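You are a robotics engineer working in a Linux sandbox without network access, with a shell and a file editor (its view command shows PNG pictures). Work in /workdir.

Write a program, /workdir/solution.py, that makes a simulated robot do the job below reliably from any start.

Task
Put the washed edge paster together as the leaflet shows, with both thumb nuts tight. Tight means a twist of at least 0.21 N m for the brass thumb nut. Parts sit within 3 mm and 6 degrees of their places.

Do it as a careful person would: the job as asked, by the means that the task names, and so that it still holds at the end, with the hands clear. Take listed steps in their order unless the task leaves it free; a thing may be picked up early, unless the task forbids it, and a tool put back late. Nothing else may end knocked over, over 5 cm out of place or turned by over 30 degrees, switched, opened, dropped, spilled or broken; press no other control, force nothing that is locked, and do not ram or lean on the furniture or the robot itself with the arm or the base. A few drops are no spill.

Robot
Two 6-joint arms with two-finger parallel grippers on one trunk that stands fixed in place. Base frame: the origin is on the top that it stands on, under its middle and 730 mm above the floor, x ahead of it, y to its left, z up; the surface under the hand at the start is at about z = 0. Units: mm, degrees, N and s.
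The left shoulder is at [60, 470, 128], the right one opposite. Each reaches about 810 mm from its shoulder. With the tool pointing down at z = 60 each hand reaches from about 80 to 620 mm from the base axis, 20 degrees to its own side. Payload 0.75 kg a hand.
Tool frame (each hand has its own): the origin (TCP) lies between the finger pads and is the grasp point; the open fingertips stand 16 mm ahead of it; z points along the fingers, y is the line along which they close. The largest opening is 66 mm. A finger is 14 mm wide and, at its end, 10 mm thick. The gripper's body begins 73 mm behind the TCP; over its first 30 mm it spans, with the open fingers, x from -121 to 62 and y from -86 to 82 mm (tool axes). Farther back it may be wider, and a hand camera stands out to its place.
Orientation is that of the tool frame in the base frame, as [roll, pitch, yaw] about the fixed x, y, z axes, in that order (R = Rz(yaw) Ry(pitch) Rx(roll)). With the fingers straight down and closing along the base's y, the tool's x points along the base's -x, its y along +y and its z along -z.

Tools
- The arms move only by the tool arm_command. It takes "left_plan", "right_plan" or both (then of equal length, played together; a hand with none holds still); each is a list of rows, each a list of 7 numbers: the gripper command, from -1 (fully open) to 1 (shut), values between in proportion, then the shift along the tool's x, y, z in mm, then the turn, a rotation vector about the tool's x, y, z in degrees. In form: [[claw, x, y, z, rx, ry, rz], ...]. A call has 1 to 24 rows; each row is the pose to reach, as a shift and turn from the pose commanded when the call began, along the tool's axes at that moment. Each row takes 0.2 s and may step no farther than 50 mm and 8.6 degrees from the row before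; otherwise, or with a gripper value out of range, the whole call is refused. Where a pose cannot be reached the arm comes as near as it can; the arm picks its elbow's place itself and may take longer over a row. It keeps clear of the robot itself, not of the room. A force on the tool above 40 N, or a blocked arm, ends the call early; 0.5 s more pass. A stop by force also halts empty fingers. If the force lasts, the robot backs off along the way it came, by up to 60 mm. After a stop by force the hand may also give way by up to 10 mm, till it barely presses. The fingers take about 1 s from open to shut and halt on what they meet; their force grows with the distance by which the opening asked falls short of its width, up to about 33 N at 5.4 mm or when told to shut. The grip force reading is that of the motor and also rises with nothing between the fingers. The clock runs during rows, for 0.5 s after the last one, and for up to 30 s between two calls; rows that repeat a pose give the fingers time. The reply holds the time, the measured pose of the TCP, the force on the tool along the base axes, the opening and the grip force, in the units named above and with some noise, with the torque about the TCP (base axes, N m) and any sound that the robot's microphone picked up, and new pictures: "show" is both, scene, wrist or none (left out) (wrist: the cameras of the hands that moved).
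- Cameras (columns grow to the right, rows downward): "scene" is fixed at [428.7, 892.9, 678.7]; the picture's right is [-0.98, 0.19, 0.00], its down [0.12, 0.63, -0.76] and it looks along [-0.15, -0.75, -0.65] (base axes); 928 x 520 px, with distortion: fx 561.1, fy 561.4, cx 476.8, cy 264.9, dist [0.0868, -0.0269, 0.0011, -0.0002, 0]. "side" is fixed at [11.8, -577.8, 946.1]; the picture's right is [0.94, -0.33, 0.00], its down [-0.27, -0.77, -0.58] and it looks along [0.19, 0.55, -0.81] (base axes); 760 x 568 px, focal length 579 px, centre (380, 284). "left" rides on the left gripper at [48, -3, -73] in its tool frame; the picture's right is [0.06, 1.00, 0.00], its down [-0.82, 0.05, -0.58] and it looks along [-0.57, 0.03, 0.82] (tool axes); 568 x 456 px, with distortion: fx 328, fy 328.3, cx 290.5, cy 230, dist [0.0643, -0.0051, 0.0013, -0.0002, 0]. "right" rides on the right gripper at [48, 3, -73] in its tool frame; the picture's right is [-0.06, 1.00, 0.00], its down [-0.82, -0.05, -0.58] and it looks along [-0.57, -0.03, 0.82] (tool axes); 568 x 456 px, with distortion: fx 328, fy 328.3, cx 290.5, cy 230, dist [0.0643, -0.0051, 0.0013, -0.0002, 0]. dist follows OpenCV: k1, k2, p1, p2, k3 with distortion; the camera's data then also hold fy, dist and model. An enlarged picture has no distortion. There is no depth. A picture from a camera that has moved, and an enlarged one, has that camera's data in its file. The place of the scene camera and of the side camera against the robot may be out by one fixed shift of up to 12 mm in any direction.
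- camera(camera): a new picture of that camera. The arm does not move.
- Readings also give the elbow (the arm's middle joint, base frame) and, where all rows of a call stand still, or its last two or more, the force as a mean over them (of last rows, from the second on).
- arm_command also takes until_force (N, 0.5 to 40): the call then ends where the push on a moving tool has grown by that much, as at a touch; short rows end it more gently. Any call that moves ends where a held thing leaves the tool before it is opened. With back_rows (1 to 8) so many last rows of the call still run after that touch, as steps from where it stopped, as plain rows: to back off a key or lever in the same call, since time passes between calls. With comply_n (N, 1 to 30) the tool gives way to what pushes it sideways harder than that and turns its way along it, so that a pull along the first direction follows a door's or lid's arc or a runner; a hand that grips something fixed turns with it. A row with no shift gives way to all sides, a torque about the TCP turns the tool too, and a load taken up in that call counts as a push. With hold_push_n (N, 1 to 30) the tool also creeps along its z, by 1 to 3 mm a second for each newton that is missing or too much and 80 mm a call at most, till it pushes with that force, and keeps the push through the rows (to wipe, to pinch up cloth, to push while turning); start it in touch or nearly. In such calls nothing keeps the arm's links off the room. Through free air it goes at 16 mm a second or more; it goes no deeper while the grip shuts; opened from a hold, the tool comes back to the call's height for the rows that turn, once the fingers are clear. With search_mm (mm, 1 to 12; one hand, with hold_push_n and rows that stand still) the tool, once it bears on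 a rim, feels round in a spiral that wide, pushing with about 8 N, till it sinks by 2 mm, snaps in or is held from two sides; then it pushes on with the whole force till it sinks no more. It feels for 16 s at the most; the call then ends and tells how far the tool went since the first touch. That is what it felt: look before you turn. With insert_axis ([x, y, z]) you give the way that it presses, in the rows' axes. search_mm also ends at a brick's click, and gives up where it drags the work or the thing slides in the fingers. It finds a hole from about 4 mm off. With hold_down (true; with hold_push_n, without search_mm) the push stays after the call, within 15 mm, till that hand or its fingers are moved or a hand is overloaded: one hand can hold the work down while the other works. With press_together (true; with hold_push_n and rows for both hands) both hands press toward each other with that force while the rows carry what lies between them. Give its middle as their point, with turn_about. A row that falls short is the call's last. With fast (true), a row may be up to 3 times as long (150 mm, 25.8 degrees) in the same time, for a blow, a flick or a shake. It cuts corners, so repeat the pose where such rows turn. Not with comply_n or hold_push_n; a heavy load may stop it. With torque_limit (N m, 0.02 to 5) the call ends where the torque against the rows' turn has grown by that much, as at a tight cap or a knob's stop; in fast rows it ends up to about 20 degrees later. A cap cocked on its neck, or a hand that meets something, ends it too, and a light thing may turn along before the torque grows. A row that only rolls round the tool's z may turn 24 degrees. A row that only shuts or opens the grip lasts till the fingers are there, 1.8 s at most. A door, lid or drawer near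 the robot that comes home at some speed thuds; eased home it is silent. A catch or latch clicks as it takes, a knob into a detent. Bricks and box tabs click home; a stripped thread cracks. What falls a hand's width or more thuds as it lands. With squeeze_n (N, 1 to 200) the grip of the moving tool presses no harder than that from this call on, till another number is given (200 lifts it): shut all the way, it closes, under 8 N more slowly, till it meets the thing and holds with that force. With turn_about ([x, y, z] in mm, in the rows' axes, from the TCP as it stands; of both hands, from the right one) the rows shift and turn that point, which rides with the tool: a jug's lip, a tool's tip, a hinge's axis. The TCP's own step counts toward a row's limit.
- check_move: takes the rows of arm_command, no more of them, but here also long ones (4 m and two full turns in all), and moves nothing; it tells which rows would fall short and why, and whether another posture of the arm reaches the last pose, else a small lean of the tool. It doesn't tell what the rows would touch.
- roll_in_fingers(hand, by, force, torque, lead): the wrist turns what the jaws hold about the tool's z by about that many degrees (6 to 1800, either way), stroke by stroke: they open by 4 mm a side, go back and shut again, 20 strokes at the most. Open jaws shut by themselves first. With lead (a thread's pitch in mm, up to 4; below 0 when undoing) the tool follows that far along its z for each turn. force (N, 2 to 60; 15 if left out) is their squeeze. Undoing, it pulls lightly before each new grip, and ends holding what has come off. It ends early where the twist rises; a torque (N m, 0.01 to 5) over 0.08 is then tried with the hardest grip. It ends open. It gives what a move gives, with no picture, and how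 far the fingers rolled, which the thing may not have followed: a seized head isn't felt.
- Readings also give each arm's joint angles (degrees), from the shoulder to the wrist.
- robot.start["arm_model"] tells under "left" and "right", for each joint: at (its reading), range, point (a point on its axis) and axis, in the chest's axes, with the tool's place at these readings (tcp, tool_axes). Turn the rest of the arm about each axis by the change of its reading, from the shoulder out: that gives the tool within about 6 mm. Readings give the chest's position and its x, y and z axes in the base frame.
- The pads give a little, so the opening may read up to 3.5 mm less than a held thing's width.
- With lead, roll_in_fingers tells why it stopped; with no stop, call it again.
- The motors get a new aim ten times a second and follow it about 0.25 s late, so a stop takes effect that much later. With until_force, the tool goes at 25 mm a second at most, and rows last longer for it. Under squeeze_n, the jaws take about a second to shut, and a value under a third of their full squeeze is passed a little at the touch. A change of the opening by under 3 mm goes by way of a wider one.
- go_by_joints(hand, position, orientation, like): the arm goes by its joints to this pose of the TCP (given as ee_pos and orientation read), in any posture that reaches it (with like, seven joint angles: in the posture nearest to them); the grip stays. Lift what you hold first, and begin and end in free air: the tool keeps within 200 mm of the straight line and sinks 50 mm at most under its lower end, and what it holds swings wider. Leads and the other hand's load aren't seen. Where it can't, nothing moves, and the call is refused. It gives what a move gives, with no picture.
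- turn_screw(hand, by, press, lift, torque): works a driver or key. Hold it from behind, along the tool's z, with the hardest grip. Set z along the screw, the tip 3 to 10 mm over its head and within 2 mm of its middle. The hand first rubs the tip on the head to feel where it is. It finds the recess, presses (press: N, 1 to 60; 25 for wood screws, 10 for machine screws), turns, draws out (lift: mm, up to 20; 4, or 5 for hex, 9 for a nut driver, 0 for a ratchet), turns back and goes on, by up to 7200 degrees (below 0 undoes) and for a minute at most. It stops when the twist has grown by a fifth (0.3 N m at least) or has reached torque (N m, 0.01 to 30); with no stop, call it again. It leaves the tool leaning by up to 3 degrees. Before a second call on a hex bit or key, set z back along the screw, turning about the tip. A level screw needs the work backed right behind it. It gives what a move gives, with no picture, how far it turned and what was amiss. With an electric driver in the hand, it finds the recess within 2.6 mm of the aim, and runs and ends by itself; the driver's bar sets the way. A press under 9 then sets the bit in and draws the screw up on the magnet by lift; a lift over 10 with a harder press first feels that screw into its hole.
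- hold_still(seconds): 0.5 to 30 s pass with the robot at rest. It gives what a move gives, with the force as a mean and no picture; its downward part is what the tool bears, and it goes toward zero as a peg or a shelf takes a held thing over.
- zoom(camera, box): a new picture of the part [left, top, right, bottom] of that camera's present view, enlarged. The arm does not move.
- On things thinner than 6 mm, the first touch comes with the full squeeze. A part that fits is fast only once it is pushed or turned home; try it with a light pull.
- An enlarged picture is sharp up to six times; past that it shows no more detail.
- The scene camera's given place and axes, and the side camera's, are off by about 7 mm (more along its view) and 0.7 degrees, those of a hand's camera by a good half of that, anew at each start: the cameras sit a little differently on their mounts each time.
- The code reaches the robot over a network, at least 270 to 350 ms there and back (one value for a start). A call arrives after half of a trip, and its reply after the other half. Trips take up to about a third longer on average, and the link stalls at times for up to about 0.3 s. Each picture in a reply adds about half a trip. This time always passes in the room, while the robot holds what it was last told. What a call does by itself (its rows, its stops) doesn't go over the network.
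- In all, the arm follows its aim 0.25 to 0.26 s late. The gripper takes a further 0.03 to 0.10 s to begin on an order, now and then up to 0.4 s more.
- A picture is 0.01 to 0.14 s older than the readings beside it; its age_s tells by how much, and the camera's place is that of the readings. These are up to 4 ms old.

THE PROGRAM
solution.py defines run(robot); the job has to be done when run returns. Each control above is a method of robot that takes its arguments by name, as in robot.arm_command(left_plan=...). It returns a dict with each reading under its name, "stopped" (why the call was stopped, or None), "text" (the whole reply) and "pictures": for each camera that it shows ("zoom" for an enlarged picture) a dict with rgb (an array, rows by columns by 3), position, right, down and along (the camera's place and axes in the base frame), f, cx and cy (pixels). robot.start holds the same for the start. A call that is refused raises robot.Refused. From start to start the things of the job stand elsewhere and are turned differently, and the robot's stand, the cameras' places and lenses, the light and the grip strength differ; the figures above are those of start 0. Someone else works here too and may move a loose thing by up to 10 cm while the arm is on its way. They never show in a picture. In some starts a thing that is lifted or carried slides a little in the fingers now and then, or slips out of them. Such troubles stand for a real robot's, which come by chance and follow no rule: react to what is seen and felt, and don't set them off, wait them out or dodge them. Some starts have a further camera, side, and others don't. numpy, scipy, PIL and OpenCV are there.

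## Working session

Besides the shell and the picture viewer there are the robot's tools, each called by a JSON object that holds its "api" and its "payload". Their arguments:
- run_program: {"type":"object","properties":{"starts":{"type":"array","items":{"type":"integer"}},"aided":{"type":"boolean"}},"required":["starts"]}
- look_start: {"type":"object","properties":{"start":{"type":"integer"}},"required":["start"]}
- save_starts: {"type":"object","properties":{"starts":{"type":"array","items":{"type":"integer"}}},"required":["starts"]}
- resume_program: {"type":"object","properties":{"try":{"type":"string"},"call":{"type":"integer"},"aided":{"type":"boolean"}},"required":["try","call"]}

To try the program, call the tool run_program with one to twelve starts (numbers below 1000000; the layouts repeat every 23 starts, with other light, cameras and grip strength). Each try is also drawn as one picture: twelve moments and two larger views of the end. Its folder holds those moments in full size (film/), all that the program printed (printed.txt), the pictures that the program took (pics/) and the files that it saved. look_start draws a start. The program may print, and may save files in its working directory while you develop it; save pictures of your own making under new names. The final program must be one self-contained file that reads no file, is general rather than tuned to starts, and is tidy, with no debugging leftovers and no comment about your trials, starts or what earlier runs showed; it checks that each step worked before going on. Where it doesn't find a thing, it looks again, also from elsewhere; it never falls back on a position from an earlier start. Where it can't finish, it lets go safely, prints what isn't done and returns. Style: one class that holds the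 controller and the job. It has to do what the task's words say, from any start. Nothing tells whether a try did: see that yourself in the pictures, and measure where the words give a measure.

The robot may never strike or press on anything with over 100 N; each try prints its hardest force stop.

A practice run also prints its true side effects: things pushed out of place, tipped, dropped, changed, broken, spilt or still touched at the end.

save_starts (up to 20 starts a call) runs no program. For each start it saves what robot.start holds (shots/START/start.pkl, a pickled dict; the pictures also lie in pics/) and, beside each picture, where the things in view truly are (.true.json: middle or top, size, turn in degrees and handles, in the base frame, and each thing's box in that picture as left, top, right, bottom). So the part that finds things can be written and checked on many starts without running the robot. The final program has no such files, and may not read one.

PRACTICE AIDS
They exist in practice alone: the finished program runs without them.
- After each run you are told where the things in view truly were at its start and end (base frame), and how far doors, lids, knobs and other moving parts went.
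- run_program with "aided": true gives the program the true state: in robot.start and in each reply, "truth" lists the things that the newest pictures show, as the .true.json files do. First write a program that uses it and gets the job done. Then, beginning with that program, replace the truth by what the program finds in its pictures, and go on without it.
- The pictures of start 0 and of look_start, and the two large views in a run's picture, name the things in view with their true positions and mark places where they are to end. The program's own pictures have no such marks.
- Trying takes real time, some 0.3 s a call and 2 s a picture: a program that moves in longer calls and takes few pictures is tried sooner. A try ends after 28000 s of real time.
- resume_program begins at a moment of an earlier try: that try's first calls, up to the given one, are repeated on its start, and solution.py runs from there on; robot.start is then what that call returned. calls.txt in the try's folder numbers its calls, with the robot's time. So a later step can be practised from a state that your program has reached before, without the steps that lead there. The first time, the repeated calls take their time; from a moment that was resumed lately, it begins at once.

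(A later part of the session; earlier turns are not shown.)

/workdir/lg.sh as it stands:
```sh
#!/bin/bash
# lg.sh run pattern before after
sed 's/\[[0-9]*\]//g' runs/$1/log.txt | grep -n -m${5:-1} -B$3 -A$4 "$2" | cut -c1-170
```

```bash
cd /workdir; ./lg.sh 054_start138 "does not go in" 75 12 | cut -c1-150; echo; ./lg.sh 054_start135 "does not sit" 28 8 | cut -c1-150
```

```text
371-    lining up [-1.4  0.   0.7] [-0.3  0.1  0.1]
372-    lining up [-1.8 -0.3  2.1] [-0.4  0.1  0.1]
373-    lining up [-0.6  1.9  3.9] [ 0.2 -0.2  0.1]
374-    dip 4.5 0.0 z 118.9 [-1.   0.9 -0.7 -0.3 -0.   0.3]
375-    dip 4 3.5 z 118.9 [-1.1  1.8 -0.8 -0.5 -0.6  0.8]
376-    z 123.9 miss [-2.   0.4 -1.3 -0.3  0.2  0.3]
377-    lining up [-2.   0.4  3.7] [-0.3  0.2  0.3]
378-    lining up [-1.6  0.7  5.6] [-0.   0.1 -0. ]
379-    lining up [-0.7  2.3  6.3] [ 0.5 -0.2  0.1]
380-    lining up [-2.1  0.2 -0.6] [-0.2  0.2  0.2]
381-    lining up [-2.3 -0.4  1.3] [-0.5  0.3  0.3]
382-    dip 4.5 0.0 z 118.9 [-1.3  0.8 -0.9 -0.2  0.1  0.2]
383-    dip 4 3.5 z 118.9 [-1.1  1.7 -0.9 -0.4 -0.5  0.4]
384-    z 123.9 miss [-2.7  1.9 -3.8 -0.1  0.1  0.4]
385-    lining up [-2.6  1.9  1.2] [-0.1  0.1  0.4]
386-    lining up [-1.2 -0.2  4.3] [-0.2  0.1  0.2]
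387-    lining up [1.2 0.9 9.2] [ 0.4 -0.6  0.1]
388-    lining up [-0.  -0.6  1.1] [-0.1 -0.3  0.1]
389-    dip 4.5 0.0 z 118.9 [ 0.1 -0.3 -0.7 -0.  -0.2 -0.1]
390-    dip 4 3.5 z 118.9 [-0.6  0.9 -1.3 -0.3 -0.7  0.4]
391-    dip 6.5 0.0 z 118.9 [-0.5  1.  -1.4 -0.3 -0.7  0.4]
392-    z 131.9 miss [-2.3  0.1 -0.6 -0.1 -0.1  0.3]
393-  held thumb nut: 0.91 of 244 [ 0. -0. -0. -0. -0.  0.] 26.5
394-  frame: 0.77 of 247 [ 0.2  0.1 -0.4  0.  -0.   0. ]
395-  room 8.3
396-    z 123.6 miss [-2.1  0.3 -1.7 -0.2  0.3  0.1]
397-    lining up [-2.1  0.3  3.3] [-0.2  0.3  0.1]
398-    lining up [-1.   0.2  2.1] [-0.2 -0.1  0.2]
399-    lining up [-0.6  0.6  2.7] [ 0.  -0.2  0.2]
400-    lining up [-0.9  0.1  2.6] [ 0.1 -0.3  0.2]
401-    lining up [-2.4  0.8  2.9] [0.1 0.3 0.3]
402-    dip 4.5 0.0 z 118.6 [-0.   0.7 -0.4 -0.1 -0.3  0.1]
403-    dip 4 3.5 z 118.6 [ 0.4  1.9 -0.5 -0.1 -0.9  0.5]
404-    z 123.6 miss [-2.8  0.6 -2.  -0.1 -0.1  0.2]
405-    lining up [-2.8  0.6  3. ] [-0.1 -0.1  0.2]
406-    lining up [0.1 5.1 5.3] [ 0.9 -0.7  0.3]
407-    lining up [-0.9  3.1  3.3] [ 0.4 -0.3  0.1]
408-    lining up [-1.4  2.4  2.7] [ 0.1 -0.2  0.2]
409-    lining up [-1.4  2.3  2.4] [ 0.1 -0.2  0.2]
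410-    dip 4.5 0.0 z 118.6 [-1.5  1.9 -0.5 -0.2  0.   0.2]
411-    dip 4 3.5 z 118.6 [-1.3  3.6 -0.5 -0.1 -0.6  0.8]
412-    z 123.6 miss [-3.5  0.4 -2.2 -0.4  0.2  0.4]
413-    lining up [-3.5  0.4  2.8] [-0.4  0.2  0.4]
414-    lining up [-2.5  1.1  3.7] [-0.   0.   0.2]
415-    lining up [-2.2  0.9  3.9] [-0.   0.   0.2]
416-    lining up [-2.2  0.8  4.1] [-0.   0.   0.2]
417-    lining up [-2.3  0.7  4.3] [-0.  -0.   0.2]
418-    dip 4.5 0.0 z 118.6 [-1.6  1.1 -0.4 -0.1 -0.1  0.2]
419-    dip 4 3.5 z 118.6 [-2.2  2.7 -0.5 -0.2 -0.6  0.5]
420-    z 131.6 miss [-3.5  0.7 -0.6 -0.1 -0.   0.4]
421-  held thumb nut: 0.91 of 244 [ 0.  -0.   0.  -0.1 -0.1  0. ] 26.5
422-  frame: 0.72 of 247 [ 0.  -0.  -0.4  0.1 -0.  -0. ]
423-  room 8.4
424-    z 123.7 miss [-2.2  0.1 -2.9 -0.3  0.3  0.2]
425-    lining up [-2.3  0.1  2.1] [-0.3  0.3  0.2]
426-    lining up [ 0.4  0.8 -0.3] [-0.2 -0.2 -0.2]
427-    lining up [ 0.1 -0.3  4.8] [ 0.  -0.4  0.2]
428-    dip 4.5 0.0 z 118.7 [-0.4  0.2 -0.7 -0.1 -0.3  0.1]
429-    dip 4 3.5 z 118.7 [-0.4  0.5 -0.7 -0.4 -0.8  0.7]
430-    z 123.7 miss [-3.3  1.  -2.1 -0.3  0.   0.3]
431-    lining up [-3.3  1.1  2.9] [-0.3  0.   0.3]
432-    lining up [-0.4  2.9  6.9] [ 0.6 -0.5  0.3]
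433-    lining up [-1.2  1.9  7.2] [ 0.5 -0.   0.1]
434-    lining up [-1.3  0.   0.6] [-0.1  0.   0.2]
435-    lining up [-1.4 -0.4  0.5] [-0.2 -0.1  0.2]
436-    dip 4.5 0.0 z 118.7 [-0.7  1.1 -0.7 -0.1 -0.1  0.1]
437-    dip 4 3.5 z 118.7 [-0.7  1.7 -0.6 -0.3 -0.6  0.5]
438-    z 123.7 miss [-1.5  0.5 -5.3 -0.3  0.   0.2]
439-    lining up [-1.4  0.6 -0.3] [-0.3  0.   0.2]
440-    lining up [-1.6  0.7 -0.1] [-0.2  0.1  0.2]
441-    lining up [-2.7  0.8  3.9] [-0.1  0.4  0.1]
442-    lining up [-0.5  2.2  5.6] [ 0.3 -0.2  0.2]
443-    lining up [-0.5  2.2  5.4] [ 0.2 -0.2  0.2]
444-    dip 4.5 0.0 z 118.7 [-1.6  0.1 -0.6 -0.6  0.2  0.1]
445-    dip 4 3.5 z 118.7 [-1.6  0.4 -0.6 -0.8 -0.1  0.4]
446:Trouble: the thumb nut does not go in.
447-  frame again: [np.float32(0.63), np.float32(0.37), np.float32(0.03), np.float32(0.03)] [ 0.3  0.9  0.   0.1  0.1 -0.1]
448-  held thumb nut: 0.85 of 244 [ 0.7  0.1  2.9 -0.3  1.7  0.1] 26.5
449-    z 16.0 miss [-1.1 -0.4 -0.4 -0.4  0.2 -0.1]
450-    z 8.0 miss [ 1.  -0.   0.2  0.1  0.1  0. ]
451-    z 3.0 miss [ 0.2 -0.5  0.6  0.  -0.2 -0.1]
452-    z -1.5 miss [ 0.1 -0.8  1.8 -0.  -0.2 -0. ]
453-== call 708 t=1241.2 thumb nut
454-thumb nut: right hand, cost 3.4, to the frame
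455-  thumb nut: 0.82 of 216 [-1.1  0.  -0.8 -0.  -0.  -0.2]
456-  at the part [ 0.2  0.4 -0.5  0.2 -0.1 -0. ]
457-  closed to 26.6 on 27.5
458-  held thumb nut: 0.71 of 191 [-0.7 -0.1 -0.7  0.  -0.1 -0. ] 26.6

292-== call 379 t=679.3 keeper plate
293-== call 379 t=679.3 thumb nut
294-thumb nut: right hand, cost 0.1, to the frame
295-  thumb nut: 0.81 of 311 [ 0.1 -0.4 -0.8 -0.2  0.  -3.5]
296-  at the part [ 0.3 -0.1  0.1 -0.1  0.1  0. ]
297-  closed to 26.3 on 27.5
298-  held thumb nut: 0.75 of 259 [ 0.1 -0.2 -0.8 -0.2 -0.7  0. ] 26.3
299-  vantage [24, 2, 5, 11, 8, 0, 21, 50]
300-  held thumb nut: 0.72 of 253 [ 0.1  0.1  0.1 -0.2 -0.5  0. ] 26.3
301-  frame: 0.69 of 393 [ 0.  -0.4 -0.2  0.   0.  -0.3]
302-  room 11.3
303-    z 142.8 miss [-0.1  0.2  0.2 -0.2  0.1  0. ]
304-    z 131.8 miss [ 0.2  0.3 -0.   0.  -0.  -0.1]
305-  held thumb nut: 0.79 of 253 [-0.  -0.   0.1 -0.1 -0.4  0. ] 26.3
306-  frame: 0.89 of 265 [-0.   0.2  0.3 -0.   0.   0.1]
307-  room 11.3
308-    z 124.3 miss [ 0.3 -0.1  1.  -0.2 -0.2  0.1]
309-    lining up [ 0.3 -0.1  6. ] [-0.2 -0.2  0.1]
310-    lining up [ 0.1 -0.2  4. ] [-0.1 -0.2  0.1]
311-    dip 4.5 0.0 z 119.3 [-0.1  0.3 -3.1 -0.7 -0.   0.2]
312-    z 111.8 miss [-0.2  0.5 -0.1 -0.3 -0.1  0.1]
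313-== call 406 t=726.9 thumb nut
314-  frame: 0.87 of 318 [ 0.3  0.   0.4 -0.   0.  -0. ]
315-  seated thumb nut: 0.92 of 216 [ -0.6  -4.9  -3.2 -12.4   2.5   0.2]
316-  frame: 0.79 of 400 [-0.2  0.3  0.  -0.1  0.   0. ]
317-  seated thumb nut: 0.86 of 325 [-0.9 -0.1 -1.7 -0.1  0.2  0.1]
318-  frame: 0.80 of 400 [-0.2  0.  -0.  -0.   0.  -0. ]
319-  seated thumb nut: 0.77 of 325 [-1.1  0.3 -2.1 -0.2  0.6  0.1]
320:The thumb nut does not sit right.
321-  at the part [ 0.6 -0.2  0.  -0.2  0.2 -0.2]
322-  closed to 26.0 on 27.5
323-    z 131.7 miss [-0.   0.1 -1.2 -0.1 -0.1  0. ]
324-  vantage [24, 2, 5, 13, 8, 0, 19, 51]
325-  held thumb nut: 0.89 of 235 [-0.1 -0.1 -1.8 -0.1  2.6  0. ] 26.0
326-  frame: 0.68 of 378 [ 0.1 -0.3 -0.2  0.   0.  -0.2]
327-  room 10.2
328-    z 142.8 miss [ 1.2  0.2 -0.4  0.1 -0.3  0. ]
```

```bash
cd /workdir; cat runs/04[015]*/log.txt runs/054*/log.txt | sed 's/\[[0-9]*\]//g' | grep -o "^  frame: [0-9.]* of [0-9]*" | awk '$4>=40{print $2, $4}' | sort -n | awk '{a[NR]=$0} END{print NR; for(i=1;i<=25;i++) printf "%s; ", a[i]; print a[int(NR/10)], a[int(NR/2)]}'; sed 's/\[\([0-9]*\)\]/<\1>/g' runs/054_start131/log.txt | sed -n 455p; cat src/f_find.py
```

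```text
1369
0.33 143; 0.53 157; 0.54 223; 0.54 92; 0.55 243; 0.55 255; 0.55 60; 0.57 276; 0.59 258; 0.59 400; 0.60 263; 0.60 284; 0.60 286; 0.61 354; 0.61 400; 0.61 400; 0.62 242; 0.62 254; 0.62 325; 0.62 400; 0.62 400; 0.63 286; 0.63 400; 0.64 161; 0.64 209; 0.71 347 0.81 400
<227><228>  frame: 0.33 of 143 [ 0.5 -0.  -0.   0.  -0.  -0.1]


# ---------------------------------------------------------------- finding things

def place_shot(shot):
    """Work out, by what is known of the arm now, from where a picture was taken."""
    shot.tool = tool_at(shot.arm, shot.joints)
    shot.camera, shot.fingers = shot.tool @ shot.arm.mount, (finger_shape(shot.opening), shot.tool, 1.0)
    return shot


def find_mount(views, drawn):
    """How a camera truly sits on its hand, by where it sees the open fingertips."""
    fits, spread = [], spread_of((3.5, 3.5, 5), 0.3, drawn)
    for across, down, along in itertools.product((0, -6, 6), (0, -6, 6), (0, -9, 9)):
        guess = shift(*drawn[:3, :3] @ (across, down, along))
        fits.append(fit_shape([(view, drawn, []) for view in views], OPEN_TIPS, guess, spread))
        if fits[-1].support > 0.88:
            break
    best = max(fits, key=lambda fit: fit.support)
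    print(f"fingers: {best.support:.2f}", to_step(best.pose).round(1))
    return inv(best.pose) @ drawn if best.support > 0.5 else drawn


def edge_field(view, blur):
    """The direction of the edges near each pixel, as a doubled angle."""
    slope_x, slope_y = slopes_of(view)
    field = cv2.merge([(slope_x ** 2 - slope_y ** 2).sum(axis=2), 2 * (slope_x * slope_y).sum(axis=2)])
    field /= (slope_x ** 2 + slope_y ** 2).sum(axis=2, keepdims=True) + 0.025 ** 2
    return cv2.GaussianBlur(field, (0, 0), blur) * max(1.0, blur / 1.5)


def covered_pixels(shot, screens):
    mask = np.zeros(shot.view.size[::-1], np.uint8)
    for shape, pose, *_ in screens:
        mask |= outline_mask(shot.view, shape, inv(shot.camera) @ pose)
    return cv2.dilate(mask, np.ones((5, 5))) > 0


def like_coloured(screens, kind):
    """Of known things, only those pieces that might be taken for a thing of this kind."""
    colours = (GREYS if kind.colour in GREYS else (kind.colour,)) + ("paper", None)
    return [(Record(solids=[part for part in shape.solids if part.colour in colours]), pose) for shape, pose, _ in screens]


def make_clues(shot, kind, tolerance, screens, askew=False):
    """What a picture tells about where a thing of this kind may be. If askew, that may be in front of the screens."""
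    view = shot.view
    scale = view.focal[0] / shot.camera[2, 3]
    blur, width = max(1.5, tolerance * scale), min(np.sort(kind.shape.high - kind.shape.low)[1], 60)
    shown = free = ~covered_pixels(shot, [shot.fingers] + screens)
    tint = colour_mask(view, kind.colour)
    if askew:
        shown = ~covered_pixels(shot, [shot.fingers])
        over, free = ~free, shown & ~covered_pixels(shot, like_coloured(screens, kind))
        tint = tint * (1 - colour_mask(view, "green"))

    def square(millimetres):
        return np.ones((int(millimetres * scale) | 1,) * 2)

    if kind.colour in GREYS:
        blobs = (np.linalg.norm(edge_field(view, 1.0), axis=2) > 0.4) & (cv2.erode(tint * free, square(6)) > 0.3)
        if askew:
            blobs |= cv2.morphologyEx(np.uint8(tint * free * over > 0.5), cv2.MORPH_OPEN, square(7)) > 0
        blobs = cv2.erode(cv2.morphologyEx(np.uint8(blobs), cv2.MORPH_CLOSE, square(1.2 * width)), square(width / 2))
    else:
        blobs = cv2.morphologyEx(np.uint8((tint > 0.5) & free), cv2.MORPH_CLOSE, square(width))
        blobs = cv2.morphologyEx(blobs, cv2.MORPH_OPEN, square(7))
    return Record(view=view, back=inv(shot.camera), blur=blur, blobs=blobs, free=free,
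                  field=np.int16(100 * np.dstack([edge_field(view, blur), shown])),
                  tint=np.uint8(100 * cv2.GaussianBlur(tint, (0, 0), blur / 2)))


def blob_votes(clue, places):
    """How well the picture shows each place, and the same where it shows a blob there."""
    seen = carry(clue.back, places)
    pixels, distance = project(clue.view, seen).round().astype(int), np.linalg.norm(seen, axis=-1)
    inside = in_picture(clue.view, pixels) & (distance < 650)
    (columns, rows), votes = pixels[inside].T, np.zeros((2,) + inside.shape)
    votes[0, inside] = clue.free[rows, columns] * (400 / distance[inside]) ** 2
    votes[1, inside] = votes[0, inside] * clue.blobs[rows, columns]
    return votes


def seed_groups(clues, heights, spacing, most):
    """Groups of places at these heights where most pictures show a blob, each with the pictures that show it best."""
    grid = np.stack(np.meshgrid(np.arange(-40, 680, spacing), np.arange(-650, 650, spacing), [0.0]), -1)[:, :, 0]
    layers = []
    for height in heights:
        sights, votes, voters = sum(np.r_[both, both[1:] > 0] for both in (blob_votes(clue, grid + height * Z) for clue in clues))
        layers.append((votes > 0.5 * sights + 0.1) & (voters >= min(len(heights), 2)))
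    groups, count = label(layers, np.ones((3, 3, 3)))
    for number in range(1, count + 1):
        layer, row, column = np.nonzero(groups == number)
        places = grid[row, column] + np.outer(np.take(heights, layer), Z)
        worth = np.array([blob_votes(clue, places)[1].sum() for clue in clues])
        if len(places) > 3:
            yield places, [clues[k] for k in np.argsort(-worth)[:most] if worth[k] > 0]


def match_places(clue, kind, pose, offsets):
    """How well the picture shows the kind in this pose, shifted by each offset, and how much of it is in view."""
    edges = visible_edges(clue.view, kind.shape, clue.back @ pose, most=60, whole=True)
    if len(edges.index) < 10:
        return np.zeros((2, len(offsets)))
    seen = np.float32(carry(clue.back @ pose, edges.point)) + np.float32(offsets @ clue.back[:3, :3].T)[:, None]
    pixels = project(clue.view, seen)
    field = sample(clue.field, pixels) / np.float32(100)
    x, y = edges.normal.T
    own = edges.colour == kind.colour
    inner, beyond = (sample(clue.tint, pixels + k * clue.blur * edges.normal) / np.float32(100) for k in (-1.3, 1.3))
    score = np.minimum(field[..., 0] * (x * x - y * y) + field[..., 1] * 2 * x * y, 1.0) * (1 - 0.7 * own * (1 - inner))
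    if kind.colour not in GREYS:
        score = np.where(own & edges.outer, (score + inner) / 2 - beyond, score)
    shown = in_picture(clue.view, pixels) * field[..., 2]
    return np.array([(score * shown).mean(axis=1), shown.mean(axis=1)])


def pictures_for(kind):
    """How many pictures it takes to show all of a thing."""
    return max(3, int(kind.shape.radius / 28))


def alike(kind, pose, other):
    corners, there = kind.shape.corners, carry(other, kind.shape.corners)
    return any(np.linalg.norm(carry(pose @ twin, corners) - there, axis=1).max() < kind.shape.radius / 2
               for twin in kind.twins)


def distinct(proposals, kind, screens, count, gaps=(-8, np.inf)):
    """The best few of these proposals that are unlike each other, and whose gap to the other things is within gaps."""
    chosen, others = [], [screen[:2] for screen in screens]
    for proposal in sorted(proposals, key=lambda proposal: -proposal.score)[:300]:
        if len(chosen) == count or proposal.score < 0.17:
            break
        if not any(alike(kind, proposal.pose, other.pose) for other in chosen) and (
                gaps[0] < gap_to(others, kind.shape, proposal.pose) < gaps[1]):
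            chosen.append(proposal)
    return chosen


def best_place(clues, kind, pose, offsets):
    offsets = offsets[offsets[:, 2] + lowest_point(kind.shape, pose) > -3 - kind.shape.radius / 20]
    if not len(offsets):
        return Record(score=0.0, pose=pose)
    total, shown = sum(match_places(clue, kind, pose, offsets) for clue in clues)
    score = total / (shown + 0.3)
    return Record(score=score.max(), pose=shift(*offsets[np.argmax(score)]) @ pose)


def propose(shots, kind, rests, screens):
    """Rough poses, the likeliest first, in which a thing of this kind may lie on the table."""
    tolerance = max(2.0, kind.shape.radius / 22)
    clues, proposals = [make_clues(shot, kind, tolerance, screens) for shot in shots], []
    for rest in rests:
        mark = carry(rest, kind.mark)
        same = (np.abs(rest[2, :3] @ kind.twins[:, :3, :3] - rest[2, :3]).max(axis=1) < 0.01).sum()
        yaws = np.arange(*(kind.yaws or (0, 360 / same)), np.degrees(2 * tolerance / kind.shape.radius))
        for places, best_clues in seed_groups(clues, [mark[2]], 1.6 * tolerance, pictures_for(kind)):
            middle = places.mean(axis=0)
            found = [best_place(best_clues, kind, shift(*middle) @ turn(Z, yaw) @ shift(*-mark) @ rest, places - middle)
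                     for yaw in yaws]
            for rank, proposal in enumerate(distinct(found, kind, screens, 3)):
                proposals.append(Record(score=proposal.score * 0.8 ** rank, pose=proposal.pose))
    return sorted(proposals, key=lambda proposal: -proposal.score)


def innermost(places, count):
    return places[np.argsort(np.linalg.norm(places - places.mean(axis=0), axis=1))[:count]]


def propose_askew(shots, kind, screens):
    """Rough poses, the likeliest first, in which a thing of this kind may lie on other things or lean against them."""
    rng, tolerance, proposals = np.random.default_rng(0), max(2.5, kind.shape.radius / 16), []
    clues = [make_clues(shot, kind, tolerance, screens, True) for shot in shots]
    supports = [(shape, inv(pose)) for shape, pose, _ in screens if shape is not MAST and shape is not PEDESTAL]
    groups = [(rng.permutation(innermost(places, 1200))[:250], len(places), best_clues)
              for places, best_clues in seed_groups(clues, np.arange(8, 130, 5.0), 5.0, 4)]
    groups = [group for group in groups if any(
        depth_inside(shape, carry(back, group[0])).max() > -kind.shape.radius for shape, back in supports)]
    for places, _, best_clues in sorted(groups, key=lambda group: -group[1])[:3]:
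        found = [best_place(best_clues, kind, turn(rotation, 1.0) @ shift(*-kind.mark), places)
                 for rotation in Rotation.random(900, random_state=0).as_rotvec(degrees=True)]
        for degrees in (9, 5):
            seeds = distinct(found, kind, screens, 8, (-4 - degrees, 4 + degrees))
            found = seeds + [best_place(best_clues, kind, seed.pose @ turned_about(kind.mark, rng.normal(size=3), degrees),
                                        rng.normal(size=(60, 3)) * degrees / 2) for seed in seeds * 24]
        proposals += distinct(found, kind, screens, 3, (-8, 8))
    return sorted(proposals, key=lambda proposal: -proposal.score)


def resting_spread(kind, pose, millimetres, degrees, lift):
    """The spread of a thing that lies on the table. A roller may also rest on something, up to about lift higher."""
    level = inv(pose) @ shift(*carry(pose, kind.centre))
    if kind.round_about is X:
        level = level @ turn(Z, yaw_of(pose))
        return spread_of((millimetres, millimetres, lift), (0.1, lift / 2, degrees), level)
    return spread_of((millimetres, millimetres, 0.7), (0.4, 0.4, degrees), level)


def confirm(shots, kind, pose, screens, askew=False):
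    """Fit a proposal to the pictures that show it best."""
    views = [(shot.view, shot.camera, [shot.fingers] + screens) for shot in shots]
    worth = []
    for view, camera, blocking in views:
        back = inv(camera)
        edges = visible_edges(view, kind.shape, back @ pose, [(s, back @ p, m) for s, p, m in blocking[:1]], 2000)
        worth.append(edges.outer.sum() / np.linalg.norm(camera[:3, 3] - pose[:3, 3]) ** 2)
    size = max(2.5, kind.shape.radius / 30)
    degrees = np.degrees(1.3 * size / kind.shape.radius)
    spread = spread_of(size, 1.5 * degrees, shift(*kind.centre)) if askew else resting_spread(kind, pose, size, degrees, 8.0)
    fit = fit_shape([views[k] for k in np.argsort(worth)[::-1][:pictures_for(kind)]], kind.shape, pose, spread, most=250)
    marks = [fit.support, fit.outer_support] + [fit.rim_support] * 2 * (kind is KEEPER)
    fit.quality = np.mean(marks) * min(1.0, fit.count / 150) ** 0.5
    # An upright nut also fits on one that lies boss up, but not the other way round.
    fit.quality += 0.1 * (kind is NUT and fit.pose[2, 2] < -0.9)
    return fit


def centre_leaflet(shots, pose, screens):
    """The borders of the leaflet's panels look like its ends. Slide it along its length to where the paper is."""
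    along = np.arange(-600, 601, 5.0)
    foot = np.array([[(x, y, z) for x in along] for y, z in ((-94, 7), (-88, 18), (-80, 33))])
    paper, shown = np.zeros((2, len(along)))
    for shot in shots:
        seen = carry(inv(shot.camera) @ pose, foot)
        pixels = project(shot.view, seen)
        free = in_picture(shot.view, pixels) * (seen[..., 2] > 50) * (
            sample(np.uint8(covered_pixels(shot, [shot.fingers] + screens)), pixels) == 0)
        paper += (free * sample(colour_mask(shot.view, "paper"), pixels)).sum(axis=0)
        shown += free.sum(axis=0)
    length = np.ones(int(np.ptp(LEAFLET.shape.corners[:, 0]) / 5) + 1)
    cover = np.convolve((paper - 0.35 * shown) / (shown + 2), length, "same") - np.abs(along) / 1000
    return pose @ shift(along[np.argmax(cover)])


def unlikeliness(kind, pose, screens, mirages, askew):
    """What speaks against a thing in this pose: it is not upright, lies in another or in the table, is askew with
    nothing to rest on, or was sought there in vain."""
    centre, upright = carry(pose, kind.centre), kind.rests[0] @ kind.twins
    gap, foot = gap_to([screen[:2] for screen in screens], kind.shape, pose), lowest_point(kind.shape, pose)
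    toppled = (upright[:, 2, :3] @ pose[2, :3]).max() < 0.9
    missed = sum(other.kind is kind and np.linalg.norm(carry(other.pose, kind.centre) - centre) < 15 for other in mirages)
    return (toppled * (0.04 + max(centre[2] - foot - kind.centre[2], 0) / 150) + max(-min(gap, foot) - 4, 0) / 30
            + askew * (0.08 + max(gap - 4, 0) / 60) + 0.12 * missed)


def find_kind(shots, kind, screens, mirages, effort):
    """The best fit of a thing of this kind in the pictures, or None.

    With an effort of 0 a clear upright one will do; with 2, one that lies askew is looked for too."""
    fits, behind = [], [screen for screen in screens if screen[0] is not CRADLE.shape]

    def judge(poses, askew=False):
        for pose in poses:
            fits.append(confirm(shots, kind, pose, screens, askew))
            fits[-1].quality -= unlikeliness(kind, fits[-1].pose, screens, mirages, askew)
            fits[-1].askew = askew
        fits.sort(key=lambda fit: -fit.quality)

    for rests in (kind.rests[:1], kind.rests[1:]):
        if rests and (effort or not fits or fits[0].quality < max(kind.sure, 0.6)):
            judge(proposal.pose for proposal in propose(shots, kind, rests, behind)[:4 + len(rests)])
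    if effort > 1 and not (fits and fits[0].quality > 0.72):
        judge([proposal.pose for proposal in propose_askew(shots, kind, screens)[:5]], True)
        for fit in [fit for fit in fits if fit.askew][:2 * (kind.round_about is not X)]:
            judge([fit.pose @ turned_about(kind.shape.middle, axis, angle)
                   for axis in (X, Y, Z) for angle in (-90, 90, 180)], True)
    if fits and kind is LEAFLET:
        fits, pose = [], centre_leaflet(shots, fits[0].pose, screens)
        judge([pose])
    print(f"  {kind.name}:", *(f"{fit.quality:.2f}@{fit.pose[:3, 3].round()}" for fit in fits[:3]))
    return fits[0] if fits and fits[0].quality > kind.sure - 0.04 * fits[0].askew else None


def looks_hollow(shot, pose):
    """Whether the top of a trough that lies flat is darker inside than along its rim."""
    top = TROUGH.shape.high[2] * (pose[2, 2] > 0)
    free, light = np.uint8(~covered_pixels(shot, [shot.fingers])), []
    for inset in (1.5, 9.0):
        corners = rounded_outline(*TROUGH.shape.high[:2] - inset, 1.0, top)
        ring = np.linspace(corners, np.roll(corners, 1, axis=0), 12)
        pixels = project(shot.view, carry(inv(shot.camera) @ pose, ring))
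        light.append(np.where(in_picture(shot.view, pixels) & (sample(free, pixels) > 0),
                              sample(shot.view.tone, pixels)[..., 0], np.nan))
    print("  hollow", np.nanmean(light[0] - light[1]))
    return np.nanmean(light[0] - light[1]) > 0.06
```

```bash
cd /workdir; export OMP_NUM_THREADS=1; cat t54.py; python3 t54.py 054_start131 227
```

```text
exec(open('/workdir/harness.py').read())
run=sys.argv[1];ims=[]
for n in sys.argv[2:]:
    d=load_fit(f'runs/{run}/f/fit{int(n):03d}.pkl');im=show(d,d.guess,3);ims.append(im)
side_by_side(ims,h=600)
```

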